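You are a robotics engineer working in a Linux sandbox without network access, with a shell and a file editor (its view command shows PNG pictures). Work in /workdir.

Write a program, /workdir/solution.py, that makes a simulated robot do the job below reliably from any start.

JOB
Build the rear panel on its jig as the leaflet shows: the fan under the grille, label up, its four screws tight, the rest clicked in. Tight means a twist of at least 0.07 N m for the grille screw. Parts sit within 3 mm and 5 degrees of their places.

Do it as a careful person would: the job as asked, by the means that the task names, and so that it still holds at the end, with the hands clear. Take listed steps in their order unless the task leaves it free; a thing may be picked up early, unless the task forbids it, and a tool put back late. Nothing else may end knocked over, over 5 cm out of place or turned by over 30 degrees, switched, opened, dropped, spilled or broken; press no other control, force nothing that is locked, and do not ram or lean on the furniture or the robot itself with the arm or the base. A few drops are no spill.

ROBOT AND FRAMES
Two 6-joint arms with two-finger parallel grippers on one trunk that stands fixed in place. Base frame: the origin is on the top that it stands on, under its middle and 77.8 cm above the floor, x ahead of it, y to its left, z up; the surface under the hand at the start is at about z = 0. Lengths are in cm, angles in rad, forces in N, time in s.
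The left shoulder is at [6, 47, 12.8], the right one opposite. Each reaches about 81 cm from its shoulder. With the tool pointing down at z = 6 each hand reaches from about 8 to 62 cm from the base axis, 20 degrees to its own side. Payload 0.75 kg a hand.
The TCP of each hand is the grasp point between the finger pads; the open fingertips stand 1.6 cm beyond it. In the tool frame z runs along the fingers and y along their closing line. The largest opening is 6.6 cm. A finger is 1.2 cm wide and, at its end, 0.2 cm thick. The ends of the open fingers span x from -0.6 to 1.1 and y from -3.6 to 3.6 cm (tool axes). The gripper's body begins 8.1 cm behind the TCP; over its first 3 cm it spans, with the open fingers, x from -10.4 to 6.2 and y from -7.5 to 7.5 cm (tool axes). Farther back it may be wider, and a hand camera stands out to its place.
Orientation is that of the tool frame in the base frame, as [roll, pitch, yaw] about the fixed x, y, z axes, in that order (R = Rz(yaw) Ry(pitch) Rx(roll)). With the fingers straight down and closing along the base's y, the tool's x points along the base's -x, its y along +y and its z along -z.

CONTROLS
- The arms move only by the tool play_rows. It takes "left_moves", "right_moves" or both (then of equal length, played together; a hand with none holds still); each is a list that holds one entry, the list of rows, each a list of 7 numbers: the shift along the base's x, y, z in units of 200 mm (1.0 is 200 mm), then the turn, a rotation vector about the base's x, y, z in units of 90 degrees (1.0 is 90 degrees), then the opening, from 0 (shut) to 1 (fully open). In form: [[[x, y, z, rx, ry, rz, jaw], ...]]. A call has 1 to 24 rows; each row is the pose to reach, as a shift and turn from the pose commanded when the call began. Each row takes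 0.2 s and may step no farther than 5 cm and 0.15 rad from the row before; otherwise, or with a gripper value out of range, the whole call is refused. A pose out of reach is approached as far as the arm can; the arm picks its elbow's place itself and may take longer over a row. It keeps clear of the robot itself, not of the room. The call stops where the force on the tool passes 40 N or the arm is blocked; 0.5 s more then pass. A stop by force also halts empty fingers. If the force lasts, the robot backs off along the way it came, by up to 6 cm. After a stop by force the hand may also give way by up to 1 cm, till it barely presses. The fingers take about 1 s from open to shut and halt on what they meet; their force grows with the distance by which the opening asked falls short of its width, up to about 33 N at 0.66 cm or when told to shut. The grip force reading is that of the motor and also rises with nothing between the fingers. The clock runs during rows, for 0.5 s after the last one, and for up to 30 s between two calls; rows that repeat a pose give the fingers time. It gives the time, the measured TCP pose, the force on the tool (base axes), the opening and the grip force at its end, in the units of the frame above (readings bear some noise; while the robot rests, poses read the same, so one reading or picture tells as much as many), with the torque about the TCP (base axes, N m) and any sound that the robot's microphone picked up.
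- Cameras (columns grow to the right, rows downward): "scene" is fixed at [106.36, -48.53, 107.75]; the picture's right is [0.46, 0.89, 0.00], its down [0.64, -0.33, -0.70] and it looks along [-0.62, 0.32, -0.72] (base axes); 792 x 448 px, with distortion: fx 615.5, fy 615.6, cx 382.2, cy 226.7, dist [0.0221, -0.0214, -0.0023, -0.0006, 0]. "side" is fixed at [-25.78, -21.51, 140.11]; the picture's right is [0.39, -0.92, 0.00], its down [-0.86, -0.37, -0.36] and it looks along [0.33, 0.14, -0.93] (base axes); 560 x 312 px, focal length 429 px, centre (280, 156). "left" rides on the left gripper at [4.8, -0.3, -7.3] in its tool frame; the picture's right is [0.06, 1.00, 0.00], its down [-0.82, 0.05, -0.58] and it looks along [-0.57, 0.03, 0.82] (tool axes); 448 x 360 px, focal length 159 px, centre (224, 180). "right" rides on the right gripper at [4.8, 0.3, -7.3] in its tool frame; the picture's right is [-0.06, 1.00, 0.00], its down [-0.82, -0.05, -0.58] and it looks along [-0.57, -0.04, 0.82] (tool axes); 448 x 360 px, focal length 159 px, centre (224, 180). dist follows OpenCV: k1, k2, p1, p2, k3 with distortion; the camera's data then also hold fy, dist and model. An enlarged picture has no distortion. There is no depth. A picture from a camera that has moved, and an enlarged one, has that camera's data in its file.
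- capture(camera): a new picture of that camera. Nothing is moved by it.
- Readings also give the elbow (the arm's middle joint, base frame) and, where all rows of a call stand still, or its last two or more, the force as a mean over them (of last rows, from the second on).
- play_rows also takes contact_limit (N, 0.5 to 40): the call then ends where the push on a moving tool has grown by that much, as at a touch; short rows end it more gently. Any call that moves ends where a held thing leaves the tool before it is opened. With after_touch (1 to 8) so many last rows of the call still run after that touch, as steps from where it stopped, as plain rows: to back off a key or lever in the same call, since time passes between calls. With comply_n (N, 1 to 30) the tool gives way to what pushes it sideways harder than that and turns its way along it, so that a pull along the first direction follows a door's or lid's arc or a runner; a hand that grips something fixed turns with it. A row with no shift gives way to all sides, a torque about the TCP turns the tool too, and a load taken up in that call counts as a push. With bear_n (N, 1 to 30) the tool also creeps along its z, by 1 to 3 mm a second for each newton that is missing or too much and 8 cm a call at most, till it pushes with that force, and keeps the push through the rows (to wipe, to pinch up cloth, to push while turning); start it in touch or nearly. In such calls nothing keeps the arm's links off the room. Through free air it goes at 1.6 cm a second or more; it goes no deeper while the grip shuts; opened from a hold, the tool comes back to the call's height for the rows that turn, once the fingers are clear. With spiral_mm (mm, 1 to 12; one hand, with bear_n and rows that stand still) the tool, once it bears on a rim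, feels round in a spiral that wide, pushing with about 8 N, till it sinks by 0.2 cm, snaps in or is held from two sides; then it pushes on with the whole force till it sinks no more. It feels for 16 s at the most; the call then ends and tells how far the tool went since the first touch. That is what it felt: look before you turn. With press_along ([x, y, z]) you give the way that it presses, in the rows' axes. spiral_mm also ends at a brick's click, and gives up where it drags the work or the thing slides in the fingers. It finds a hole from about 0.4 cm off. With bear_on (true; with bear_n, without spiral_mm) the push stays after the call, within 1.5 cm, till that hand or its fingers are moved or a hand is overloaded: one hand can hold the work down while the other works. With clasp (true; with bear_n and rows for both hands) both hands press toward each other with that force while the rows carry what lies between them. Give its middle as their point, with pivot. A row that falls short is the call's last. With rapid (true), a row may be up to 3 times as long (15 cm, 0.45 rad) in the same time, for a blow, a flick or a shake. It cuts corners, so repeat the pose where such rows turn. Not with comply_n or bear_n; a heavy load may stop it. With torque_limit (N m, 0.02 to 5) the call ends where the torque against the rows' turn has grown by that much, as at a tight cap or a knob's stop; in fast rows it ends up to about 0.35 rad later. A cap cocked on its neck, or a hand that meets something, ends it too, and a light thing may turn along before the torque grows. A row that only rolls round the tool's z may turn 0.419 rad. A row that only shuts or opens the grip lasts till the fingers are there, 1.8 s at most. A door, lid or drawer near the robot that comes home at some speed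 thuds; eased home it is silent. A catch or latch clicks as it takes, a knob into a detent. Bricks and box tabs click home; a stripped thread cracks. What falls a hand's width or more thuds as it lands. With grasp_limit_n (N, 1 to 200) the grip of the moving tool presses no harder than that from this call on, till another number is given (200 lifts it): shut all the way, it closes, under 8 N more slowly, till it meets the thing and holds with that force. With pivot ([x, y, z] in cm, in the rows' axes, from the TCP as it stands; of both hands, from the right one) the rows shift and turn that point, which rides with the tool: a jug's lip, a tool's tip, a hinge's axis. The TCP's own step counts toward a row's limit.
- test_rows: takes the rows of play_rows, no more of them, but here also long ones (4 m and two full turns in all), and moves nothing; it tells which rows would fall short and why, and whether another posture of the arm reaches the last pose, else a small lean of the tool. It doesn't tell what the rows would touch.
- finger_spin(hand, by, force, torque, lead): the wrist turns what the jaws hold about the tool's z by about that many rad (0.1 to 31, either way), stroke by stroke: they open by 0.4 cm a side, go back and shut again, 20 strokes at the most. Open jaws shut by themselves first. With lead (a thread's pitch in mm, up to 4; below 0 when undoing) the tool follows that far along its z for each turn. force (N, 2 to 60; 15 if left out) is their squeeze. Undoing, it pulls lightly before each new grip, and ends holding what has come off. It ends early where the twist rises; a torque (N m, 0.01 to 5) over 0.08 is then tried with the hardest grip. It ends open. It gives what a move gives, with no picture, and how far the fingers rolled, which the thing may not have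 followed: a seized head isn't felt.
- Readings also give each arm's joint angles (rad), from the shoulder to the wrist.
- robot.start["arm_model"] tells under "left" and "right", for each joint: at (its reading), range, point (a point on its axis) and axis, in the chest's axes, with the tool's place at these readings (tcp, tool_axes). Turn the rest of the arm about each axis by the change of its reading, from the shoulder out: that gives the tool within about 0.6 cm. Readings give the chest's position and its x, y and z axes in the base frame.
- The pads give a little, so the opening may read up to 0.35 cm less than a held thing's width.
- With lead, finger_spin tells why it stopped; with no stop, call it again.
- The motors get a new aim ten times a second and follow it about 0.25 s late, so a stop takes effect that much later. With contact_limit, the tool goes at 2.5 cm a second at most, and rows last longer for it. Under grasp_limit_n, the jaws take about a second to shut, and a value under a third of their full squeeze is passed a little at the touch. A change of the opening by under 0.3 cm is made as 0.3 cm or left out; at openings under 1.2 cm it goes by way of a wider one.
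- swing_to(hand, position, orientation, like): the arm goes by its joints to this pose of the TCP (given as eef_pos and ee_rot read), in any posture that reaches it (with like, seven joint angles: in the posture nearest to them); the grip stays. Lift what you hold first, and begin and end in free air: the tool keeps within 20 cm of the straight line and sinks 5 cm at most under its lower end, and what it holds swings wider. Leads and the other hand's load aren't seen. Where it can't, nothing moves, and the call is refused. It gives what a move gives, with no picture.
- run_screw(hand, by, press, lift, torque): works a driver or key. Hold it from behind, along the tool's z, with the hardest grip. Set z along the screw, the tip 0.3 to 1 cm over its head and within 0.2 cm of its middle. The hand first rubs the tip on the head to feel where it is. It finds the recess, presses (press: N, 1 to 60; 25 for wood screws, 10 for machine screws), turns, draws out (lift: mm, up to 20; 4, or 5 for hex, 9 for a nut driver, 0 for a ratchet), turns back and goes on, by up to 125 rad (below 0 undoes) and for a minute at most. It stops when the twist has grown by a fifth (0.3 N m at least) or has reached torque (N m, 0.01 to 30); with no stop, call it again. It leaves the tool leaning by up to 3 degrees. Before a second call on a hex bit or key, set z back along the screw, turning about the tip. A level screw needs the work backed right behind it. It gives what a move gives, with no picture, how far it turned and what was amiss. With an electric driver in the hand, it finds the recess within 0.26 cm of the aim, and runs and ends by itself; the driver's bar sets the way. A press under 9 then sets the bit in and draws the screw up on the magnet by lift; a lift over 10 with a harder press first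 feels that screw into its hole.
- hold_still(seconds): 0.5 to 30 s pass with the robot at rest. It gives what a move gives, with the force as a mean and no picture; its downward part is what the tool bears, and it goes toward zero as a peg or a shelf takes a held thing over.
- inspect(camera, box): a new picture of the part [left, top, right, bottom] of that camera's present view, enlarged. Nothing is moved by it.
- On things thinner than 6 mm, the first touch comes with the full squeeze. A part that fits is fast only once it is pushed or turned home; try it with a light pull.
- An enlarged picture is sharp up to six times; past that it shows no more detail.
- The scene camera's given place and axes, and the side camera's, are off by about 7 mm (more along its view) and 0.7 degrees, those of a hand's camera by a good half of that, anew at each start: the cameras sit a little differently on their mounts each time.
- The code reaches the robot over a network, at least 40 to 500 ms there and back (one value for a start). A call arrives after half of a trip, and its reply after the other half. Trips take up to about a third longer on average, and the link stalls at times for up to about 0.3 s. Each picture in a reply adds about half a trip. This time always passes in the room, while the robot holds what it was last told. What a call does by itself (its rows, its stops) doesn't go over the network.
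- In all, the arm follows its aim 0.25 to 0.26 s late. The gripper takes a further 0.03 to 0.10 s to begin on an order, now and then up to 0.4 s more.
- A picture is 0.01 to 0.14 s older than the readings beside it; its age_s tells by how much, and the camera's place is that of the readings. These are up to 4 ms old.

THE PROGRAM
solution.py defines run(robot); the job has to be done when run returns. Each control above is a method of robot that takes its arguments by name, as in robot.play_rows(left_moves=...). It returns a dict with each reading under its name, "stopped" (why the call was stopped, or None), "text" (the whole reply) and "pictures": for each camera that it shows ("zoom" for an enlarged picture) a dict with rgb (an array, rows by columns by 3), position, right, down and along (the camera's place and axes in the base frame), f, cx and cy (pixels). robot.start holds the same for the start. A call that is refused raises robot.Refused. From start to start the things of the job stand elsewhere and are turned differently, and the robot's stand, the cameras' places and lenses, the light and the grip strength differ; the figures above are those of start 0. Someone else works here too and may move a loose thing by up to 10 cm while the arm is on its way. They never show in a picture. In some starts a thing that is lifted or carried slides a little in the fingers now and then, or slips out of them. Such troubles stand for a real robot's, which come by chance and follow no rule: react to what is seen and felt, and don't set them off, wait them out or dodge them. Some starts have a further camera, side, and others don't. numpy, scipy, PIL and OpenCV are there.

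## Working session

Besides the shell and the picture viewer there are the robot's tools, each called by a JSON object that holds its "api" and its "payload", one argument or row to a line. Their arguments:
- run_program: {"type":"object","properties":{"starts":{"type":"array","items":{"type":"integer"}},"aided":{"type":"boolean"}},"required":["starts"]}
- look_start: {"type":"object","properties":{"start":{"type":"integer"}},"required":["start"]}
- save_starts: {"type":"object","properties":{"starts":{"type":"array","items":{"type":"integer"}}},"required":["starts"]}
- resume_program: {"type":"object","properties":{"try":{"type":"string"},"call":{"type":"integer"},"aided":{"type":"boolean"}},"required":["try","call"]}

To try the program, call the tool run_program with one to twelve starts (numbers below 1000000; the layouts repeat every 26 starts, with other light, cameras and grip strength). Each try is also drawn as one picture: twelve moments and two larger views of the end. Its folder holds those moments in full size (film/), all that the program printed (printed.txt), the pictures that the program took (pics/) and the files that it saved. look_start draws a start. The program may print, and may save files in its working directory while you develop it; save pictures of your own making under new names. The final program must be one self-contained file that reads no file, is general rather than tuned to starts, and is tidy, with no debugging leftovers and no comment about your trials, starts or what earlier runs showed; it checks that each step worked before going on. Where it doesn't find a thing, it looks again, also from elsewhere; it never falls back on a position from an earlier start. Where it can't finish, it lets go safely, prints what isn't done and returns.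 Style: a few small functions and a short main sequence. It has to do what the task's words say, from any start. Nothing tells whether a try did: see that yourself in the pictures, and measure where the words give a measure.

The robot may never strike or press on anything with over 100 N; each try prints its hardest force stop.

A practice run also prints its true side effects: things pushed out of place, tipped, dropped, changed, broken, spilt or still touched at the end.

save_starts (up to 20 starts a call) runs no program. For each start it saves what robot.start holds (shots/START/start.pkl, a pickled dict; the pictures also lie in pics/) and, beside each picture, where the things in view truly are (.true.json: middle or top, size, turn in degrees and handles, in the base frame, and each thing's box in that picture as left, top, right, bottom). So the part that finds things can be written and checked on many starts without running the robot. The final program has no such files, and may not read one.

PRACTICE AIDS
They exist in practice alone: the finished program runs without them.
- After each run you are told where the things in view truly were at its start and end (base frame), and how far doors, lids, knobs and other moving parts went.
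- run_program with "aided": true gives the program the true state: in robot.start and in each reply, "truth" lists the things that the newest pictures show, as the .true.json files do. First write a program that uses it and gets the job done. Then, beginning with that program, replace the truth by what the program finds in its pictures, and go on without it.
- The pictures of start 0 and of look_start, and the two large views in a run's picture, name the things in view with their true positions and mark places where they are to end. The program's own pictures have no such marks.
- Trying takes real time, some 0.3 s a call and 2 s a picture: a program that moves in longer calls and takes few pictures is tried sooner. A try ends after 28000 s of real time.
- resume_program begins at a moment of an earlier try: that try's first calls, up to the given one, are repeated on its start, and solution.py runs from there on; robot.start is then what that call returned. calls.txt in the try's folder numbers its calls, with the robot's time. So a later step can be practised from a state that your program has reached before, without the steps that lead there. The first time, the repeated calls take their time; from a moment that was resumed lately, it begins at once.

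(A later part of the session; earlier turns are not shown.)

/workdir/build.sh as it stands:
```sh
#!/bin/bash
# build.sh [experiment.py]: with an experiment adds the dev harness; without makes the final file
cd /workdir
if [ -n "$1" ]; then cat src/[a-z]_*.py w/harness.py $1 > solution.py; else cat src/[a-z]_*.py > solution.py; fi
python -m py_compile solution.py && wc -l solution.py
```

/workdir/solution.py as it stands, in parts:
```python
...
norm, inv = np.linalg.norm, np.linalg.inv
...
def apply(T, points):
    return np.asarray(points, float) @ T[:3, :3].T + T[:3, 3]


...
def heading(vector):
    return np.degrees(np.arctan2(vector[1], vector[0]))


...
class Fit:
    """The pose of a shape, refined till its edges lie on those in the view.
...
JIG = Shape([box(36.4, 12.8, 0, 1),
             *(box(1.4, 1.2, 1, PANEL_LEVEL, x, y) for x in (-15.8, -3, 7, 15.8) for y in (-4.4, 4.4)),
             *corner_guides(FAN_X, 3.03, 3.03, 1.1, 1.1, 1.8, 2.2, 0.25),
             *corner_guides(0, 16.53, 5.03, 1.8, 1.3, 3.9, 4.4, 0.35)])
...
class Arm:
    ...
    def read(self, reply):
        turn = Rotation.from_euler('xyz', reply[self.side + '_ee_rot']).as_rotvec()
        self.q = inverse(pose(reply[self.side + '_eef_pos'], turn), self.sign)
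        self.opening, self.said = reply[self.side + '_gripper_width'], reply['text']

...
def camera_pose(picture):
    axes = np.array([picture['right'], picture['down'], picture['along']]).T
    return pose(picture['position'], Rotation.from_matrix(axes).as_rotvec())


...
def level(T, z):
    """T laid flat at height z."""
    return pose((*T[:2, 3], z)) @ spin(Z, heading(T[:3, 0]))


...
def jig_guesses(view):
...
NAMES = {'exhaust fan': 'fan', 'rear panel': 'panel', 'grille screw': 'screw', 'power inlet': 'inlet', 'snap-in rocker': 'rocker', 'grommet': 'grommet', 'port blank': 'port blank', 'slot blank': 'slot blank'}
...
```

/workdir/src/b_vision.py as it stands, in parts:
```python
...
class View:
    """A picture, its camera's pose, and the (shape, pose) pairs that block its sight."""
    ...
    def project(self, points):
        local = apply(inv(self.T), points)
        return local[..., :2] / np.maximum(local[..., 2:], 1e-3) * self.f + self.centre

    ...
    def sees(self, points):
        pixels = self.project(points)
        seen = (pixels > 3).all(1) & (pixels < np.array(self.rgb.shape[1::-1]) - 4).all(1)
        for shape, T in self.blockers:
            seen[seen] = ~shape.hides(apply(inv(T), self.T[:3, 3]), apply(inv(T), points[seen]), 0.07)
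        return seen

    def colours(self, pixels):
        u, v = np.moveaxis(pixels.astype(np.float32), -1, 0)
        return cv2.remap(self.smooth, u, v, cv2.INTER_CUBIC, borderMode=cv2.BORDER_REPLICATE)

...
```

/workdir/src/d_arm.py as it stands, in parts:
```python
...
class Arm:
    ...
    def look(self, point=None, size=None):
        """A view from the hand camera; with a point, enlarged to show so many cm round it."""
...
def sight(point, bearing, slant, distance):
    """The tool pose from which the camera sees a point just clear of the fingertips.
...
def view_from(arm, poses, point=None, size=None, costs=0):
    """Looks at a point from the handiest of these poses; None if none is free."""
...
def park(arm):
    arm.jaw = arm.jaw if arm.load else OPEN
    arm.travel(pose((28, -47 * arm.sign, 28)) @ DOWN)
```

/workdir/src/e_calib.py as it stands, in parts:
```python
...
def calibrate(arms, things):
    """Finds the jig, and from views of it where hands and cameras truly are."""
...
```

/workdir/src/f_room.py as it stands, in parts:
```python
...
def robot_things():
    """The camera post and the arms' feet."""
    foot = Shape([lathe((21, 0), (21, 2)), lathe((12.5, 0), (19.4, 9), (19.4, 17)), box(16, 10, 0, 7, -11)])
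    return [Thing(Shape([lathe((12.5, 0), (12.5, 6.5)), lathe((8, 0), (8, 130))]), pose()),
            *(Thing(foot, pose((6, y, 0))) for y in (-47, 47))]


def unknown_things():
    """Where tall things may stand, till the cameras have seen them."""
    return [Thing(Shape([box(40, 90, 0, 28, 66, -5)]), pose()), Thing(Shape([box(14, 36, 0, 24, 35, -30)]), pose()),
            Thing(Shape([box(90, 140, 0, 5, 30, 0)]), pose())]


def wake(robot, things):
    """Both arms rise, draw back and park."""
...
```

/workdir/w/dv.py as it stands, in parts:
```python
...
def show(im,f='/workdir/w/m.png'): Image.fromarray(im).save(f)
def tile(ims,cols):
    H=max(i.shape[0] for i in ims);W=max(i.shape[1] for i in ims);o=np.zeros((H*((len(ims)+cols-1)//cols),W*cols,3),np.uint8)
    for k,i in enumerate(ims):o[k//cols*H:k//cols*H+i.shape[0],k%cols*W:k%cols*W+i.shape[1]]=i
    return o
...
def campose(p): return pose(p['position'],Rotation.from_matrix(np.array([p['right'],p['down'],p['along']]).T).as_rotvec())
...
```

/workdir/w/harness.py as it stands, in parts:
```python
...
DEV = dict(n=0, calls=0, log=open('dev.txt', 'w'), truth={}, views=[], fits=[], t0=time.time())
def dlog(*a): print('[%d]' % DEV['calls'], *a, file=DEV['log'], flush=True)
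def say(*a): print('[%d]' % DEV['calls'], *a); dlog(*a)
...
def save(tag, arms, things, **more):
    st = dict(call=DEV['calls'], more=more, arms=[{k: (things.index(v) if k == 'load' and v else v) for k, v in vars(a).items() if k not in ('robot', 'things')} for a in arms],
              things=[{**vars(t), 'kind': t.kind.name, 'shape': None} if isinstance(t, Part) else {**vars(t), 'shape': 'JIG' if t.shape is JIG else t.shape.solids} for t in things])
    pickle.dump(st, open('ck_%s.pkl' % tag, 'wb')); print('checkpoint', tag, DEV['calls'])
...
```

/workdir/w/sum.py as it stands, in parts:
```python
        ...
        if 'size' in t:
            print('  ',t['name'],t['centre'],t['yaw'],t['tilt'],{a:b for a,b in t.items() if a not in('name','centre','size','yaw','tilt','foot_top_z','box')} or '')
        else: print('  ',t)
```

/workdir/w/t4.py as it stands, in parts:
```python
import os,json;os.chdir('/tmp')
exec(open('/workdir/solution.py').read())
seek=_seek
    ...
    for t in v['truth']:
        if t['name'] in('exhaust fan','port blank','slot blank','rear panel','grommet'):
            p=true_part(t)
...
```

View /workdir/w/m.png

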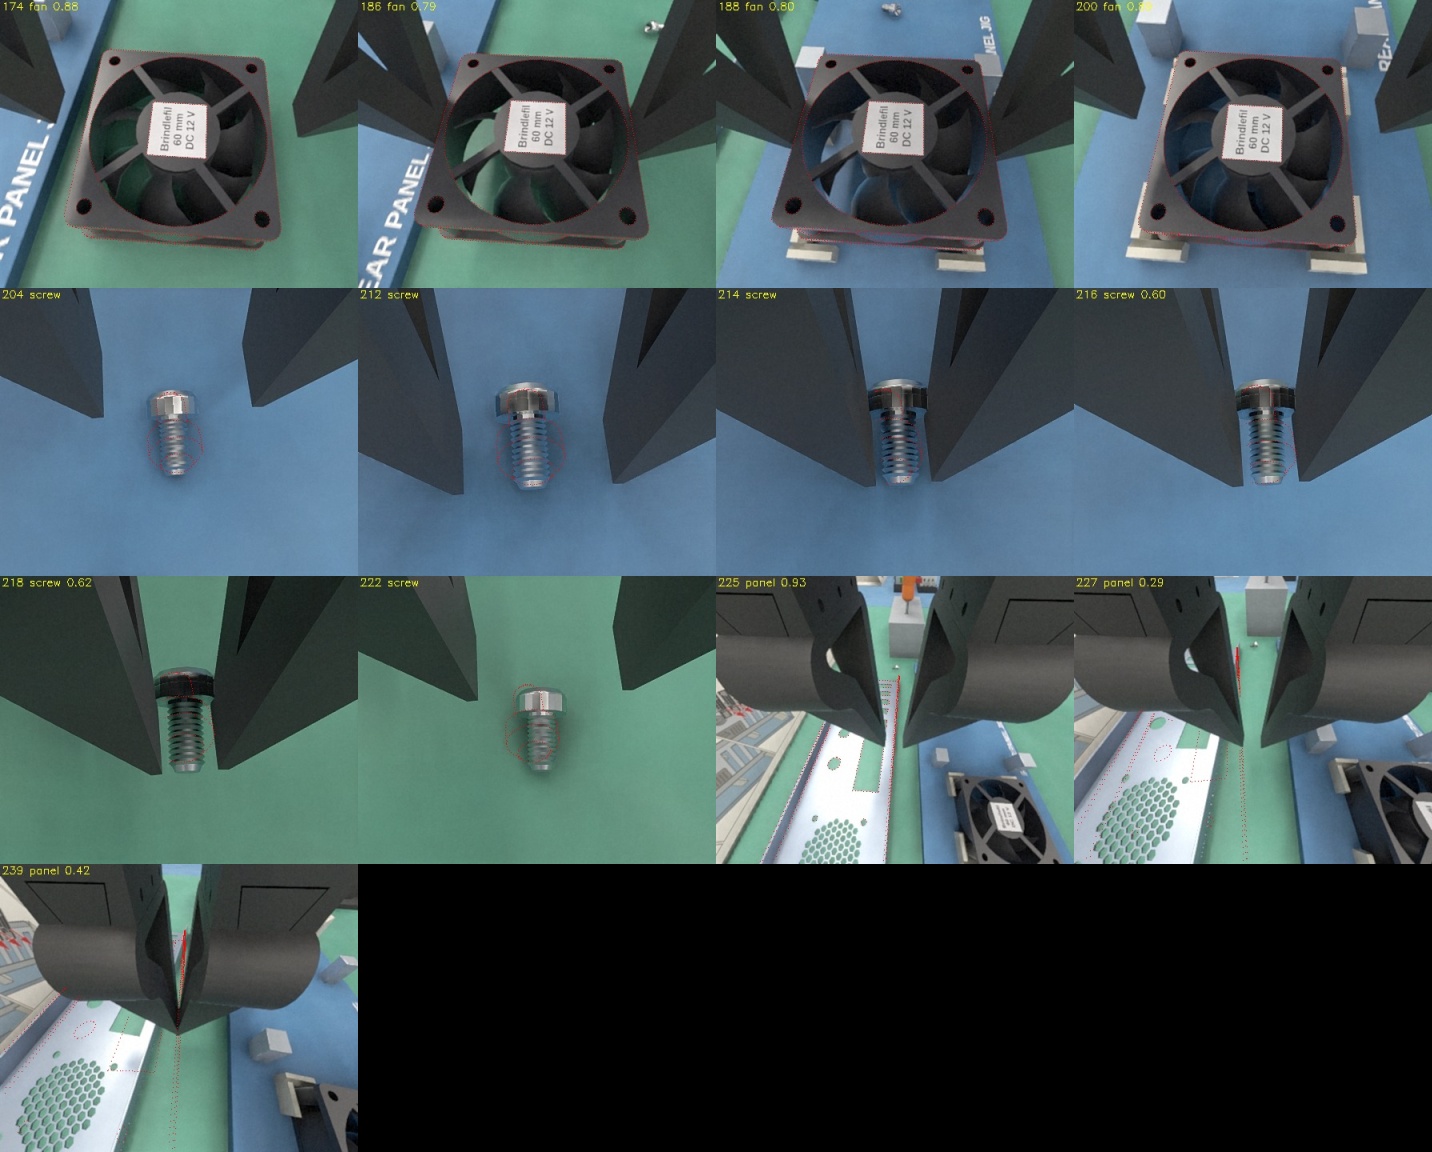

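```bash
cd /workdir/w && cat > t5.py <<'E'
from dv import *
ims=[]
for k in range(26):
    st=pickle.load(open(f'../shots/{k}/start.pkl','rb'));p=st['pictures']['right' if k%2 else 'left']
    v=View(p,campose(p));r,g,b=np.moveaxis(v.smooth,-1,0)
    t=(g-r)/(g+r+20);bench=(t>.1)&(g>b)&(g>60)
    ref=np.median(t[bench]);jig=(b>g+10)&(t>.1)&(g>50)
    print(k,'bench %.2f (%.2f-%.2f)'%(ref,*np.percentile(t[bench],[3,97])),'g %d'%np.median(g[bench]),'g-b %.2f'%np.median(((g-b)/(g+b+20))[bench]),'jig %.2f %.2f'%(np.median(t[jig]),np.median(((g-b)/(g+b+20))[jig])),'dark %.2f'%np.median(t[g<45]),end=' | ' if k%2==0 else '\n')
    if k<12:
        m=np.clip(t/ref,0,1.2)/1.2*255
        ims+=[p['rgb'][::-1,::-1][100:],np.dstack([m]*3).astype(np.uint8)[::-1,::-1][100:]]
show(cv2.resize(tile(ims,4),None,fx=.8,fy=.8,interpolation=cv2.INTER_AREA))
E
python t5.py
```

```text
0 bench 0.23 (0.15-0.26) g 154 g-b 0.09 jig 0.19 -0.14 dark 0.03 | 1 bench 0.22 (0.17-0.26) g 132 g-b 0.08 jig 0.17 -0.12 dark 0.04
2 bench 0.24 (0.19-0.28) g 148 g-b 0.06 jig 0.21 -0.16 dark 0.06 | 3 bench 0.22 (0.18-0.25) g 121 g-b 0.09 jig 0.17 -0.11 dark 0.03
4 bench 0.23 (0.17-0.27) g 182 g-b 0.07 jig 0.21 -0.14 dark 0.03 | 5 bench 0.29 (0.26-0.32) g 107 g-b 0.01 jig 0.24 -0.20 dark 0.09
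6 bench 0.25 (0.18-0.28) g 136 g-b 0.07 jig 0.21 -0.15 dark 0.04 | 7 bench 0.24 (0.20-0.28) g 161 g-b 0.04 jig 0.19 -0.15 dark 0.07
8 bench 0.25 (0.18-0.28) g 149 g-b 0.05 jig 0.22 -0.16 dark 0.06 | 9 bench 0.25 (0.17-0.28) g 123 g-b 0.06 jig 0.19 -0.15 dark 0.04
10 bench 0.21 (0.16-0.24) g 145 g-b 0.09 jig 0.18 -0.13 dark 0.01 | 11 bench 0.22 (0.15-0.26) g 142 g-b 0.06 jig 0.17 -0.14 dark 0.03
12 bench 0.24 (0.18-0.28) g 178 g-b 0.06 jig 0.22 -0.15 dark 0.05 | 13 bench 0.27 (0.22-0.30) g 134 g-b 0.04 jig 0.22 -0.18 dark 0.06
14 bench 0.24 (0.18-0.27) g 161 g-b 0.05 jig 0.21 -0.16 dark 0.04 | 15 bench 0.24 (0.20-0.27) g 132 g-b 0.06 jig 0.19 -0.14 dark 0.06
16 bench 0.21 (0.14-0.23) g 151 g-b 0.09 jig 0.17 -0.13 dark 0.01 | 17 bench 0.20 (0.14-0.24) g 135 g-b 0.11 jig 0.16 -0.12 dark -0.01
18 bench 0.27 (0.22-0.30) g 117 g-b 0.05 jig 0.22 -0.17 dark 0.08 | 19 bench 0.22 (0.18-0.25) g 137 g-b 0.07 jig 0.16 -0.13 dark 0.03
20 bench 0.23 (0.17-0.27) g 157 g-b 0.06 jig 0.20 -0.15 dark 0.03 | 21 bench 0.25 (0.17-0.28) g 143 g-b 0.06 jig 0.19 -0.15 dark 0.04
22 bench 0.24 (0.17-0.27) g 152 g-b 0.06 jig 0.21 -0.16 dark 0.04 | 23 bench 0.23 (0.18-0.26) g 132 g-b 0.07 jig 0.17 -0.13 dark 0.04
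24 bench 0.24 (0.18-0.28) g 149 g-b 0.06 jig 0.21 -0.15 dark 0.04 | 25 bench 0.26 (0.18-0.30) g 179 g-b 0.04 jig 0.22 -0.16 dark 0.06
```

View /workdir/w/m.png

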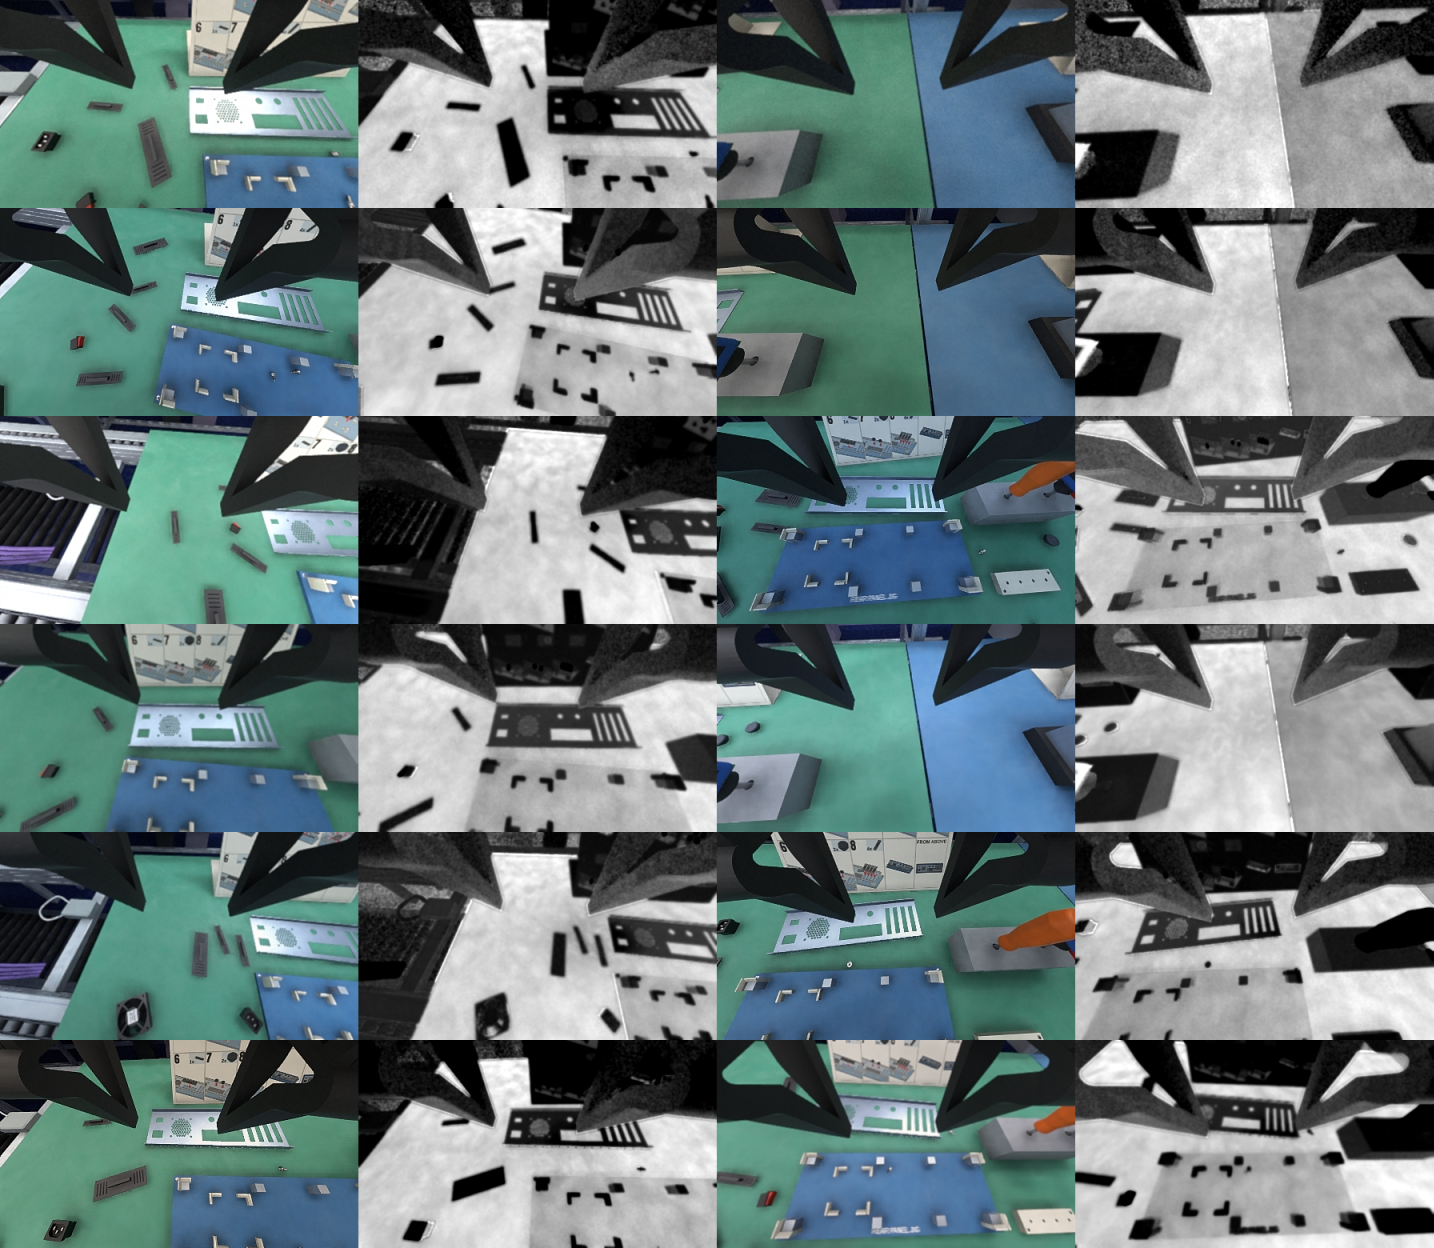

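```bash
cd /workdir/w && cat > t6.py <<'E'
import os,json;os.chdir('/tmp')
exec(open('/workdir/solution.py').read())
seek=_seek;out={}
for k in range(26):
    st=pickle.load(open(f'/workdir/shots/{k}/start.pkl','rb'));T=[]
    for f in sorted(__import__('glob').glob(f'/workdir/shots/{k}/pics/*.true.json')):
        for t in json.load(open(f))['things']:
            if 'yaw' in t and all(t['name']!=u['name'] or norm(np.subtract(t['centre'],u['centre']))>.5 for u in T):T.append(t)
    best=None
    for c,p in st['pictures'].items():
        v=View(p,camera_pose(p))
        for g in jig_guesses(v):
            f=Fit(v,JIG,g,(2,2,.3,.02,.02,.1),(8,6,4,3,2));s=f.share-(.15 if c in('left','right') else 0)
            if best is None or s>best[0]:best=s,f.T,c
    J=best[1];yaw=heading(J[:3,0]);out[k]=(J,T)
    g=lambda n:[t['centre'][:2] for t in T if n in t['name']]
    near=min((norm(np.subtract(t['centre'][:2],(6,s*47))).round(1),t['name'][:9]) for t in T for s in(-1,1))
    onjig=[apply(inv(level(J,0)),t['centre'])[:2].round(1).tolist() for t in T if 'screw' in t['name'] and 1<t['centre'][2]<2]
    print(k,best[2][:4],'%.2f'%best[0],J[:2,3].round(0),round(yaw),'drv',g('cross screwd')[:1],'n',sum(t['name'] in NAMES for t in T),near[0],near[1],onjig)
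pickle.dump(out,open('/workdir/w/layouts.pkl','wb'))
E
python t6.py
```

```text
0 side 0.94 [27. -1.] -90 drv [[34.5, -28.6]] n 14 16.8 grommet [[4.4, 0.0]]
1 scen 0.93 [25.  8.] -90 drv [[34.4, -27.3]] n 14 14.2 snap-in r []
2 side 0.94 [26. -3.] -90 drv [[34.5, -28.6]] n 14 19.0 grommet [[6.0, 2.1], [1.8, 0.6]]
3 side 0.92 [28.  8.] -90 drv [[34.4, -27.3]] n 15 17.8 exhaust f [[13.9, 0.6]]
4 scen 0.84 [25. -1.] -90 drv [[34.5, -28.6]] n 14 16.6 exhaust f [[-6.5, 2.5], [0.7, -1.8], [-2.5, 0.7]]
5 righ 0.75 [26.  4.] -90 drv [[34.5, -23.6]] n 15 24.0 slot blan []
6 scen 0.88 [24. -3.] -90 drv [[34.5, -28.6]] n 13 15.3 port blan []
7 side 0.92 [26.  8.] -90 drv [[34.4, -27.3]] n 15 14.6 slot blan [[-7.8, 0.8]]
8 side 0.91 [26. -3.] -90 drv [[34.5, -28.6]] n 15 17.1 exhaust f [[10.4, 0.5], [4.2, -0.3], [13.5, 2.4]]
9 side 0.93 [26.  3.] -90 drv [[34.5, -23.6]] n 12 14.3 grommet []
10 side 0.91 [24. -3.] -90 drv [[34.5, -28.6]] n 15 12.6 grille sc [[0.3, -2.2]]
11 side 0.92 [26. -2.] -89 drv [[34.5, -28.6]] n 12 16.9 grommet [[-1.5, 3.0]]
12 scen 0.92 [27. -3.] -89 drv [[34.5, -28.6]] n 14 22.8 slot blan [[4.5, 0.8], [1.6, -5.0]]
13 side 0.96 [21. -7.] -90 drv [] n 15 17.4 power inl [[14.6, 2.9]]
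14 side 0.93 [26.  8.] -90 drv [[34.4, -27.3]] n 13 14.5 slot blan []
15 side 0.90 [26.  8.] -89 drv [[34.4, -27.3]] n 13 16.5 slot blan [[5.8, -2.5]]
16 scen 0.91 [21. -5.] -90 drv [] n 15 17.8 power inl [[7.6, 2.1]]
17 side 0.94 [21. -6.] -90 drv [] n 15 12.8 snap-in r [[11.2, -1.2]]
18 side 0.89 [27. -2.] -90 drv [[34.5, -28.6]] n 15 17.3 grommet []
19 scen 0.90 [25.  2.] -90 drv [[34.4, -32.3]] n 15 15.4 slot blan [[1.4, 3.9], [11.5, 7.2], [5.6, -1.1]]
20 side 0.89 [26. -2.] -90 drv [[34.5, -28.6]] n 15 15.1 grille sc []
21 side 0.82 [26. -1.] -90 drv [[34.5, -28.6]] n 14 19.5 grille sc [[-7.8, 0.8]]
22 side 0.89 [26. -1.] -90 drv [[34.5, -28.6]] n 14 15.7 slot blan [[12.5, 1.3], [-4.7, -5.7]]
23 side 0.88 [27. -2.] -90 drv [[34.4, -37.3]] n 15 12.3 snap-in r [[3.3, -4.0]]
24 scen 0.91 [20. -6.] -90 drv [[29.5, -33.6]] n 15 14.1 slot blan [[2.3, -1.2], [-3.3, 0.2], [6.4, -1.0]]
25 side 0.95 [21.  3.] -90 drv [[29.5, -23.6]] n 15 15.3 grommet [[2.1, -2.5]]
```

```bash
cd /workdir/w && python - <<'E'
from dv import *
L=pickle.load(open('layouts.pkl','rb'))
for k,(J,T) in L.items():
    P=[t for t in T if t['name']=='rear panel']
    S=[t for t in T if 'screw' in t['name'] and 'driver' not in t['name']]
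    odd=[(t['name'][:6],t['centre'],t['tilt']) for t in T if t['tilt']not in(0,) and 'screw' not in t['name'] and not('rocker' in t['name'] and t['tilt']==82)]
    odd+=[(t['name'][:6],t['centre']) for t in T if 'foot_top_z' in t and t['tilt']==0 and t['foot_top_z'][0]>.05 and 'driver' not in t['name']]
    odd+=[(t['name'][:6],t['centre'],t['tilt']) for t in T if 'rocker' in t['name'] and (t['tilt']!=82 or t['centre'][2]>1)]
    print(k,' '.join('(%.0f,%.0f,%.1f/%d)'%(*t['centre'],t['tilt']) for t in S),odd)
A=np.array([t['centre'] for k,(J,T) in L.items() for t in T if t['name'] not in('rear panel leaflet',) and 'driver' not in t['name']])
im=np.full((700,1300,3),255,np.uint8)
col={'exh':(0,0,0),'gri':(255,0,0),'gro':(0,160,0),'slo':(0,0,255),'por':(0,200,200),'pow':(200,0,200),'sna':(255,150,0),'rea':(150,150,150)}
for k,(J,T) in L.items():
  for t in T:
    if t['name'][:3] in col: cv2.circle(im,(int(650-10*t['centre'][1]),int(640-10*t['centre'][0])),4,col[t['name'][:3]],-1)
for y in(-47,47): cv2.circle(im,(650-10*y,580),105,(0,0,0));cv2.circle(im,(650-10*y,580),590,(200,200,200))
cv2.circle(im,(650,640),62,(0,0,0))
for x in range(0,70,10):cv2.putText(im,str(x),(2,640-10*x),0,.5,(0,0,0))
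for y in range(-60,70,10):cv2.putText(im,str(y),(640-10*y,695),0,.5,(0,0,0))
show(im)
E
```

```text
0 (33,-9,0.7/180) (27,-6,1.4/75) (36,-19,0.4/75) []
1 (12,-7,0.4/75) (15,-10,0.4/75) (5,-21,0.4/75) []
2 (28,-9,1.4/75) (0,-12,0.4/75) (27,-4,1.4/75) []
3 (13,8,0.4/75) (26,-15,0.4/75) (0,-18,0.4/75) (28,-6,1.4/75) []
4 (28,5,1.4/75) (23,-2,1.4/75) (26,1,1.4/75) []
5 (15,-22,0.4/75) (12,-4,0.4/75) (2,-18,0.4/75) (26,-19,0.4/75) []
6 (18,-37,0.4/75) (14,-31,0.4/75) []
7 (15,-14,0.4/75) (15,-4,0.4/75) (27,15,1.4/75) (10,-17,0.4/75) []
8 (27,-13,1.4/75) (26,-7,1.4/75) (18,-13,0.7/180) (29,-16,1.4/75) []
9 (33,4,0.7/180) []
10 (34,-6,0.4/75) (25,-38,0.4/75) (22,-3,1.4/75) (4,-34,0.4/75) []
11 (29,-1,1.4/75) []
12 (28,-8,1.4/75) (22,-5,1.4/75) (18,-15,0.4/75) []
13 (23,-34,0.4/75) (24,-22,1.4/75) (12,-15,0.4/75) (11,-21,0.4/75) []
14 (41,-12,0.4/75) (27,-20,0.4/75) []
15 (2,-13,0.4/75) (23,2,1.4/75) []
16 (2,-12,0.4/75) (23,-13,1.4/75) (11,-24,0.4/75) (10,-28,0.4/75) []
17 (9,-11,0.4/75) (19,-18,1.4/75) (4,-15,0.4/75) (5,-7,0.4/75) []
18 (18,-13,0.4/75) (15,-9,0.4/75) (6,-14,0.4/75) (34,-4,0.4/75) []
19 (18,11,0.4/75) (28,1,1.4/75) (32,-9,1.4/75) (24,-3,1.4/75) []
20 (13,-33,0.4/75) (17,-16,0.4/75) (25,-26,0.4/75) (17,-20,0.4/75) []
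21 (25,-42,0.4/75) (27,6,1.4/75) (26,-39,0.4/75) []
22 (28,-14,1.4/75) (-1,-13,0.4/75) (21,3,1.4/75) []
23 (40,-22,0.4/75) (6,-11,0.4/75) (17,-35,0.4/75) (22,-6,1.4/75) []
24 (19,-8,1.4/75) (20,-3,1.4/75) (19,-13,1.4/75) (2,-32,0.4/75) []
25 (19,1,1.4/75) (9,-28,0.4/75) (9,0,0.4/75) (9,-21,0.4/75) []
```

View /workdir/w/m.png

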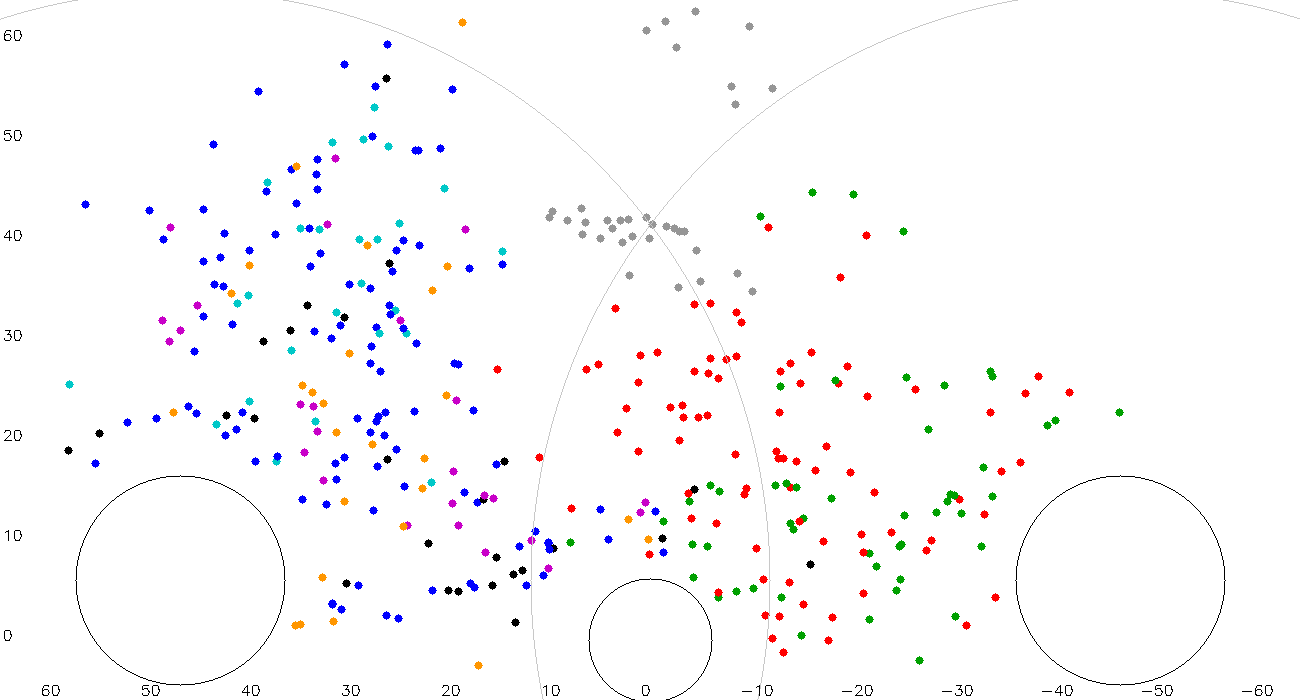

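```bash
cd /workdir && python - <<'E'
s=open('src/b_vision.py').read()
s=s.replace('''    def colours(self, pixels):''','''    def silhouette(self, solids, T):
        mask = np.zeros(self.rgb.shape[:2], np.uint8)
        for solid in solids:
            corners = np.clip(self.project(apply(T, solid)), -1e4, 1e4) * 16
            cv2.fillConvexPoly(mask, cv2.convexHull(corners.astype(np.int32)), 1, shift=4)
        return mask

    def foreign(self):
        """The pixels that show neither the green bench nor the blue plate of the jig."""
        red, green, blue = np.moveaxis(self.smooth, -1, 0)
        tint, light = (green - red) / (green + red + 20), np.maximum(green, blue)
        ground = tint > max(np.percentile(tint, 85), 0.18) - 0.095
        return ~ground | (light < 0.35 * np.median(np.r_[light[ground], 0]))

    def colours(self, pixels):''')
open('src/b_vision.py','w').write(s)
E
cat > exp/e6.py <<'E'
SPOTS = [(x, y) for y in (52, 32, 12, -8, -28, -44) for x in (4, 22, 40, 56) if min(np.hypot(x - 6, abs(y) - 47), 99) > 12 and not (x > 50 and y < 20)]
def experiment(robot):
    unknown = unknown_things(); things = robot_things() + unknown
    arms = wake(robot, things)
    DEV['tag'] = 'cal'
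    jig = calibrate(arms, things)
    say('jig', jig.T[:3, 3], heading(jig.T[:3, 0]))
    for a in arms: dlog(a.side, np.degrees(a.errors[:8]), a.errors[8:11], np.degrees(a.errors[11:]), (a.lag * 1000).round().tolist())
    save('cal', arms, things); T = []; count = {}
    for arm in arms:
        for p in sorted([p for p in SPOTS if p[1] * arm.sign < 0], key=lambda p: -arm.sign * heading(np.subtract(p, (-10, -30 * arm.sign)))):
            DEV['tag'] = 'survey'
            opts = list(product(range(0, 360, 30), (0, 15, 30, 45)))
            v = view_from(arm, [sight((*p, 0), b, s, 32) for b, s in opts], None, costs=np.array(opts)[:, 1] / 10)
            if v is None: say('no view', p); continue
            DEV['tag'] = 'zoom'
            for t in list(DEV['truth']):
                if t['name'] not in NAMES or 'yaw' not in t: continue
                c = np.array(t['centre']); key = str(c)
                if v.sees(c[None])[0] and norm(c - v.T[:3, 3]) < 42 and count.get(key, 0) < 2 and 'panel' not in t['name']:
                    count[key] = count.get(key, 0) + 1; arm.look(c, max(t['size']) * 1.2 + 3); DEV['views'][-1]['about'] = t
        park(arm)
    save('end', arms, things)
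E
./build.sh exp/e6.py
```

```text
980 solution.py
```

{"api": "run_program", "payload": {
  "starts": [1,4,5,8,17,23],
  "aided": true
}}

```text
start 1: the program ran to its end; ended at 289 s after 138 calls; force stops 0; side effects: none; picture: runs/020_start1/film.png
truly, at the start (base frame, cm): exhaust fan middle [8.3, 15.4, 1.3], turned -27.0 degrees; rear panel middle [42.3, 10.1, 0.8], turned -86.0 degrees; grille screw middle [11.7, -6.6, 0.4], turned -133.0 degrees; grille screw middle [15.2, -9.6, 0.4], turned -131.0 degrees; grille screw middle [4.7, -21.3, 0.4], turned -16.0 degrees; power inlet middle [29.9, 48.1, 1.3], turned -120.0 degrees; snap-in rocker middle [6.3, 32.8, 0.8], turned 10.0 degrees; port blank middle [45.8, 38.3, 0.9], turned -70.0 degrees; grommet middle [12.2, -15.3, 0.7], turned 167.0 degrees; grommet middle [25.5, -29.4, 0.7], turned 157.0 degrees; slot blank middle [37.4, 34.0, 0.9], turned -176.0 degrees; slot blank middle [21.8, 52.3, 0.9], turned 44.0 degrees; slot blank middle [43.6, 56.5, 0.9], turned 78.0 degrees; slot blank middle [17.7, 31.5, 0.9], turned 57.0 degrees; electric cross screwdriver middle [34.4, -27.3, 15.9], turned -90.0 degrees; way bar (green end pushed in: it drives in; red: o middle [33.9, -27.3, 10.8], slid to 0.5 (shut -0.5, open 0.5)
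truly, at the end (base frame, cm): exhaust fan middle [8.3, 15.4, 1.3], turned -27.0 degrees; rear panel middle [42.3, 10.1, 0.8], turned -86.0 degrees; grille screw middle [11.7, -6.6, 0.4], turned -133.0 degrees; grille screw middle [15.2, -9.6, 0.4], turned -131.0 degrees; grille screw middle [4.7, -21.3, 0.4], turned -16.0 degrees; power inlet middle [29.9, 48.1, 1.3], turned -120.0 degrees; snap-in rocker middle [6.3, 32.8, 0.8], turned 10.0 degrees; port blank middle [45.8, 38.3, 0.9], turned -70.0 degrees; grommet middle [12.2, -15.3, 0.7], turned 167.0 degrees; grommet middle [25.5, -29.4, 0.7], turned 157.0 degrees; slot blank middle [37.4, 34.0, 0.9], turned -176.0 degrees; slot blank middle [21.8, 52.3, 0.9], turned 44.0 degrees; slot blank middle [43.6, 56.5, 0.9], turned 78.0 degrees; slot blank middle [17.7, 31.5, 0.9], turned 57.0 degrees; electric cross screwdriver middle [34.4, -27.3, 15.9], turned -90.0 degrees; way bar (green end pushed in: it drives in; red: o middle [33.9, -27.3, 10.8], slid to 0.5 (shut -0.5, open 0.5)
truly, parts that move: way bar (green end pushed in: it drives in; red: o slides from -5 (shut) to 5 (open) mm: 5 at the start, 5 to 5 on the way, 5 at the end; exhaust fan rotor turns from 0 (shut) to 360 (open) degrees: 0 at the start, 0 to 0 on the way, 0 at the end
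[65] jig [25.41  7.93  0.  ] -89.91831188871858
checkpoint cal 65
checkpoint end 138
real 99 s, 138 calls

start 4: the program ran to its end; ended at 6 s after 4 calls; force stops 0; side effects: none; picture: runs/020_start4/film.png
truly, at the start (base frame, cm): exhaust fan middle [5.7, 30.4, 1.3], turned 145.0 degrees; rear panel middle [41.2, 3.8, 0.8], turned -86.0 degrees; grille screw middle [27.6, 5.2, 1.4], turned -136.0 degrees; grille screw middle [23.3, -2.0, 1.4], turned -174.0 degrees; grille screw middle [25.8, 1.2, 1.4], turned -179.0 degrees; power inlet middle [13.7, 19.8, 1.3], turned 90.0 degrees; snap-in rocker middle [39.5, 28.3, 0.8], turned 61.0 degrees; port blank middle [21.9, 33.5, 0.9], turned 6.0 degrees; grommet middle [14.2, -18.1, 0.7], turned -18.0 degrees; grommet middle [12.8, -28.6, 0.7], turned 8.0 degrees; slot blank middle [38.3, 43.0, 0.9], turned -77.0 degrees; slot blank middle [50.4, 27.8, 0.9], turned 177.0 degrees; slot blank middle [6.5, 10.7, 0.9], turned 15.0 degrees; slot blank middle [33.5, 26.1, 0.9], turned 151.0 degrees; cross screwdriver middle [34.5, -28.6, 10.1], turned -90.0 degrees; rear panel leaflet middle [61.9, -1.5, 13.3], turned -95.0 degrees
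truly, at the end (base frame, cm): exhaust fan middle [5.7, 30.4, 1.3], turned 145.0 degrees; rear panel middle [41.2, 3.8, 0.8], turned -86.0 degrees; grille screw middle [23.3, -2.0, 1.4], turned -174.0 degrees; grille screw middle [25.8, 1.2, 1.4], turned -179.0 degrees; power inlet middle [13.7, 19.8, 1.3], turned 90.0 degrees; snap-in rocker middle [39.5, 28.3, 0.8], turned 61.0 degrees; port blank middle [21.9, 33.5, 0.9], turned 6.0 degrees; grommet middle [14.2, -18.1, 0.7], turned -18.0 degrees; grommet middle [12.8, -28.6, 0.7], turned 8.0 degrees; slot blank middle [38.3, 43.0, 0.9], turned -77.0 degrees; slot blank middle [50.4, 27.8, 0.9], turned 177.0 degrees; slot blank middle [6.5, 10.7, 0.9], turned 15.0 degrees; slot blank middle [33.5, 26.1, 0.9], turned 151.0 degrees; cross screwdriver middle [34.5, -28.6, 10.1], turned -90.0 degrees; exhaust fan rotor middle [5.7, 30.4, 1.2], turned to 0.0 degrees (shut 0.0, open 360.0); electric cross screwdriver middle [34.4, -37.3, 15.9], turned -90.0 degrees
truly, parts that move: exhaust fan rotor turns from 0 (shut) to 360 (open) degrees: 0 at the start, 0 to 0 on the way, 0 at the end
Traceback (most recent call last):
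  File "solution.py", line 954, in run
    try: experiment(Spy(robot))
         ~~~~~~~~~~^^^^^^^^^^^^
  File "solution.py", line 961, in experiment
    arms = wake(robot, things)
  File "solution.py", line 721, in wake
    park(arm)
    ~~~~^^^^^
  File "solution.py", line 581, in park
    arm.travel(pose((28, -47 * arm.sign, 28)) @ DOWN)
    ~~~~~~~~~~^^^^^^^^^^^^^^^^^^^^^^^^^^^^^^^^^^^^^^^
  File "solution.py", line 529, in travel
    if self.follow(self.route(self.joints(T)), 0.7 if self.load else 1.0):
                   ~~~~~~~~~~^^^^^^^^^^^^^^^^
  File "solution.py", line 525, in route
    raise Trouble('no clear way for the %s arm' % self.side)
<run_path>.Trouble: no clear way for the right arm

real 3 s, 4 calls

start 5: the program ran to its end; ended at 7 s after 4 calls; force stops 0; side effects: none; picture: runs/020_start5/film.png
truly, at the start (base frame, cm): exhaust fan middle [29.9, 38.7, 1.3], turned -150.0 degrees; rear panel middle [39.8, 2.8, 0.8], turned -93.0 degrees; grille screw middle [14.8, -22.4, 0.4], turned 128.0 degrees; grille screw middle [12.2, -4.1, 0.4], turned 27.0 degrees; grille screw middle [2.3, -18.2, 0.4], turned 84.0 degrees; grille screw middle [25.7, -18.8, 0.4], turned -121.0 degrees; power inlet middle [11.5, 19.2, 1.3], turned -43.0 degrees; snap-in rocker middle [37.5, 40.1, 0.8], turned 69.0 degrees; port blank middle [40.1, 27.3, 0.9], turned -101.0 degrees; grommet middle [26.9, -34.0, 0.7], turned -10.0 degrees; grommet middle [4.3, -13.1, 0.7], turned -69.0 degrees; slot blank middle [22.2, 29.3, 0.9], turned -39.0 degrees; slot blank middle [32.6, 26.0, 0.9], turned -10.0 degrees; slot blank middle [10.1, 4.2, 0.9], turned 99.0 degrees; slot blank middle [47.1, 35.9, 0.9], turned -14.0 degrees; cross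 screwdriver middle [34.5, -23.6, 10.1], turned -90.0 degrees
truly, at the end (base frame, cm): exhaust fan middle [29.9, 38.7, 1.3], turned -150.0 degrees; rear panel middle [39.8, 2.8, 0.8], turned -93.0 degrees; grille screw middle [14.8, -22.4, 0.4], turned 128.0 degrees; grille screw middle [12.2, -4.1, 0.4], turned 27.0 degrees; grille screw middle [2.3, -18.2, 0.4], turned 84.0 degrees; grille screw middle [25.7, -18.8, 0.4], turned -121.0 degrees; power inlet middle [11.5, 19.2, 1.3], turned -43.0 degrees; snap-in rocker middle [37.5, 40.1, 0.8], turned 69.0 degrees; port blank middle [40.1, 27.3, 0.9], turned -101.0 degrees; grommet middle [26.9, -34.0, 0.7], turned -10.0 degrees; grommet middle [4.3, -13.1, 0.7], turned -69.0 degrees; slot blank middle [22.2, 29.3, 0.9], turned -39.0 degrees; slot blank middle [32.6, 26.0, 0.9], turned -10.0 degrees; slot blank middle [10.1, 4.2, 0.9], turned 99.0 degrees; slot blank middle [47.1, 35.9, 0.9], turned -14.0 degrees; exhaust fan rotor middle [29.9, 38.7, 1.2], turned to 0.0 degrees (shut 0.0, open 360.0)
truly, parts that move: exhaust fan rotor turns from 0 (shut) to 360 (open) degrees: 0 at the start, 0 to 0 on the way, 0 at the end
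Traceback (most recent call last):
  File "solution.py", line 954, in run
    try: experiment(Spy(robot))
         ~~~~~~~~~~^^^^^^^^^^^^
  File "solution.py", line 961, in experiment
    arms = wake(robot, things)
  File "solution.py", line 721, in wake
    park(arm)
    ~~~~^^^^^
  File "solution.py", line 581, in park
    arm.travel(pose((28, -47 * arm.sign, 28)) @ DOWN)
    ~~~~~~~~~~^^^^^^^^^^^^^^^^^^^^^^^^^^^^^^^^^^^^^^^
  File "solution.py", line 529, in travel
    if self.follow(self.route(self.joints(T)), 0.7 if self.load else 1.0):
                   ~~~~~~~~~~^^^^^^^^^^^^^^^^
  File "solution.py", line 525, in route
    raise Trouble('no clear way for the %s arm' % self.side)
<run_path>.Trouble: no clear way for the right arm

real 3 s, 4 calls

start 8: the program ran to its end; ended at 248 s after 134 calls; force stops 0; side effects: none; picture: runs/020_start8/film.png
truly, at the start (base frame, cm): exhaust fan middle [22.5, 42.4, 1.3], turned -157.0 degrees; rear panel middle [41.2, -2.4, 0.8], turned -92.0 degrees; grille screw middle [26.9, -13.0, 1.4], turned -131.0 degrees; grille screw middle [26.2, -6.8, 1.4], turned 118.0 degrees; grille screw middle [18.2, -13.3, 0.7], turned 163.0 degrees; grille screw middle [28.8, -16.1, 1.4], turned 51.0 degrees; power inlet middle [24.0, 19.4, 1.3], turned -136.0 degrees; snap-in rocker middle [10.1, 0.2, 0.8], turned 54.0 degrees; port blank middle [35.7, 28.9, 0.9], turned -4.0 degrees; grommet middle [40.9, -25.3, 0.7], turned -29.0 degrees; grommet middle [14.5, -30.4, 0.7], turned 46.0 degrees; slot blank middle [5.5, 29.2, 0.9], turned 147.0 degrees; slot blank middle [39.5, 23.1, 0.9], turned 105.0 degrees; slot blank middle [37.2, 18.1, 0.9], turned -86.0 degrees; slot blank middle [5.3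, 17.6, 0.9], turned -29.0 degrees; cross screwdriver middle [34.5, -28.6, 10.1], turned -90.0 degrees
truly, at the end (base frame, cm): exhaust fan middle [22.5, 42.4, 1.3], turned -157.0 degrees; rear panel middle [41.2, -2.4, 0.8], turned -92.0 degrees; grille screw middle [26.9, -13.0, 1.4], turned -131.0 degrees; grille screw middle [26.2, -6.8, 1.4], turned 118.0 degrees; grille screw middle [18.2, -13.3, 0.7], turned 163.0 degrees; grille screw middle [28.8, -16.1, 1.4], turned 51.0 degrees; power inlet middle [24.0, 19.4, 1.3], turned -136.0 degrees; snap-in rocker middle [10.1, 0.2, 0.8], turned 54.0 degrees; port blank middle [35.7, 28.9, 0.9], turned -4.0 degrees; grommet middle [40.9, -25.3, 0.7], turned -29.0 degrees; grommet middle [14.5, -30.4, 0.7], turned 46.0 degrees; slot blank middle [5.5, 29.2, 0.9], turned 147.0 degrees; slot blank middle [39.5, 23.1, 0.9], turned 105.0 degrees; slot blank middle [37.2, 18.1, 0.9], turned -86.0 degrees; slot blank middle [5.3, 17.6, 0.9], turned -29.0 degrees; electric cross screwdriver middle [34.4, -37.3, 15.9], turned -90.0 degrees
truly, parts that move: exhaust fan rotor turns from 0 (shut) to 360 (open) degrees: 0 at the start, 0 to 0 on the way, 0 at the end
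[61] jig [26.05 -1.79  0.  ] -89.5063258314655
checkpoint cal 61
checkpoint end 134
real 88 s, 134 calls

start 17: the program ran to its end; ended at 269 s after 140 calls; force stops 0; side effects: none; picture: runs/020_start17/film.png
truly, at the start (base frame, cm): exhaust fan middle [18.1, 26.3, 1.3], turned -118.0 degrees; rear panel middle [34.9, -10.2, 0.8], turned -95.0 degrees; grille screw middle [9.2, -10.6, 0.4], turned 171.0 degrees; grille screw middle [19.4, -17.6, 1.4], turned -39.0 degrees; grille screw middle [3.6, -15.3, 0.4], turned 42.0 degrees; grille screw middle [4.8, -6.8, 0.4], turned 157.0 degrees; power inlet middle [8.8, 16.5, 1.3], turned 178.0 degrees; snap-in rocker middle [1.6, 35.0, 0.8], turned -118.0 degrees; port blank middle [38.9, 14.8, 0.9], turned -102.0 degrees; grommet middle [9.6, -4.2, 0.7], turned 40.0 degrees; grommet middle [8.7, -21.9, 0.7], turned 132.0 degrees; slot blank middle [21.1, 41.4, 0.9], turned -136.0 degrees; slot blank middle [55.1, 19.8, 0.9], turned -129.0 degrees; slot blank middle [23.0, 17.7, 0.9], turned 122.0 degrees; slot blank middle [29.4, 27.9, 0.9], turned 167.0 degrees; rear panel leaflet middle [53.6, -8.5, 13.3], turned -89.0 degrees
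truly, at the end (base frame, cm): exhaust fan middle [18.1, 26.3, 1.3], turned -118.0 degrees; rear panel middle [34.9, -10.2, 0.8], turned -95.0 degrees; grille screw middle [9.2, -10.6, 0.4], turned 171.0 degrees; grille screw middle [19.4, -17.6, 1.4], turned -39.0 degrees; grille screw middle [3.6, -15.3, 0.4], turned 42.0 degrees; grille screw middle [4.8, -6.8, 0.4], turned 157.0 degrees; power inlet middle [8.8, 16.5, 1.3], turned 178.0 degrees; snap-in rocker middle [1.6, 35.0, 0.8], turned -118.0 degrees; port blank middle [38.9, 14.8, 0.9], turned -102.0 degrees; grommet middle [9.6, -4.2, 0.7], turned 40.0 degrees; grommet middle [8.7, -21.9, 0.7], turned 132.0 degrees; slot blank middle [21.1, 41.4, 0.9], turned -136.0 degrees; slot blank middle [55.1, 19.8, 0.9], turned -129.0 degrees; slot blank middle [23.0, 17.7, 0.9], turned 122.0 degrees; slot blank middle [29.4, 27.9, 0.9], turned 167.0 degrees; electric cross screwdriver middle [29.4, -42.3, 15.9], turned -90.0 degrees
truly, parts that move: exhaust fan rotor turns from 0 (shut) to 360 (open) degrees: 0 at the start, 0 to 0 on the way, 0 at the end
[67] jig [21.01 -6.98  0.  ] -89.74441421285098
checkpoint cal 67
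checkpoint end 140
real 94 s, 140 calls

start 23: the program ran to its end; ended at 287 s after 142 calls; force stops 0; side effects: none; picture: runs/020_start23/film.png
truly, at the start (base frame, cm): exhaust fan middle [37.7, 26.1, 1.3], turned -156.0 degrees; rear panel middle [41.6, -0.2, 0.8], turned -95.0 degrees; grille screw middle [40.5, -21.6, 0.4], turned -56.0 degrees; grille screw middle [6.1, -11.3, 0.4], turned 6.0 degrees; grille screw middle [16.9, -35.1, 0.4], turned 99.0 degrees; grille screw middle [22.5, -5.7, 1.4], turned 24.0 degrees; power inlet middle [7.2, 10.2, 1.3], turned -160.0 degrees; snap-in rocker middle [1.5, 35.5, 0.8], turned 5.0 degrees; port blank middle [49.8, 31.8, 0.9], turned 161.0 degrees; grommet middle [6.3, -4.3, 0.7], turned 175.0 degrees; grommet middle [9.6, -25.1, 0.7], turned 179.0 degrees; slot blank middle [40.7, 42.6, 0.9], turned -85.0 degrees; slot blank middle [22.7, 45.4, 0.9], turned -76.0 degrees; slot blank middle [2.2, 25.2, 0.9], turned -66.0 degrees; slot blank middle [15.4, 24.6, 0.9], turned 47.0 degrees; electric cross screwdriver middle [34.4, -37.3, 15.9], turned -90.0 degrees
truly, at the end (base frame, cm): exhaust fan middle [37.7, 26.1, 1.3], turned -156.0 degrees; rear panel middle [41.6, -0.2, 0.8], turned -95.0 degrees; grille screw middle [40.5, -21.6, 0.4], turned -56.0 degrees; grille screw middle [6.1, -11.3, 0.4], turned 6.0 degrees; grille screw middle [16.9, -35.1, 0.4], turned 99.0 degrees; grille screw middle [22.5, -5.7, 1.4], turned 24.0 degrees; power inlet middle [7.2, 10.2, 1.3], turned -160.0 degrees; snap-in rocker middle [1.5, 35.5, 0.8], turned 5.0 degrees; port blank middle [49.8, 31.8, 0.9], turned 161.0 degrees; grommet middle [6.3, -4.3, 0.7], turned 175.0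 degrees; grommet middle [9.6, -25.1, 0.7], turned 179.0 degrees; slot blank middle [40.7, 42.6, 0.9], turned -85.0 degrees; slot blank middle [22.7, 45.4, 0.9], turned -76.0 degrees; slot blank middle [2.2, 25.2, 0.9], turned -66.0 degrees; slot blank middle [15.4, 24.6, 0.9], turned 47.0 degrees; electric cross screwdriver middle [34.4, -37.3, 15.9], turned -90.0 degrees
truly, parts that move: exhaust fan rotor turns from 0 (shut) to 360 (open) degrees: 0 at the start, 0 to 0 on the way, 0 at the end
[69] jig [25.36 -2.09  0.  ] -90.31035102745562
checkpoint cal 69
checkpoint end 142
real 98 s, 142 calls
```

```bash
cd /workdir; ls runs | tail -7
```

```text
019_start0
020_start1
020_start17
020_start23
020_start4
020_start5
020_start8
```

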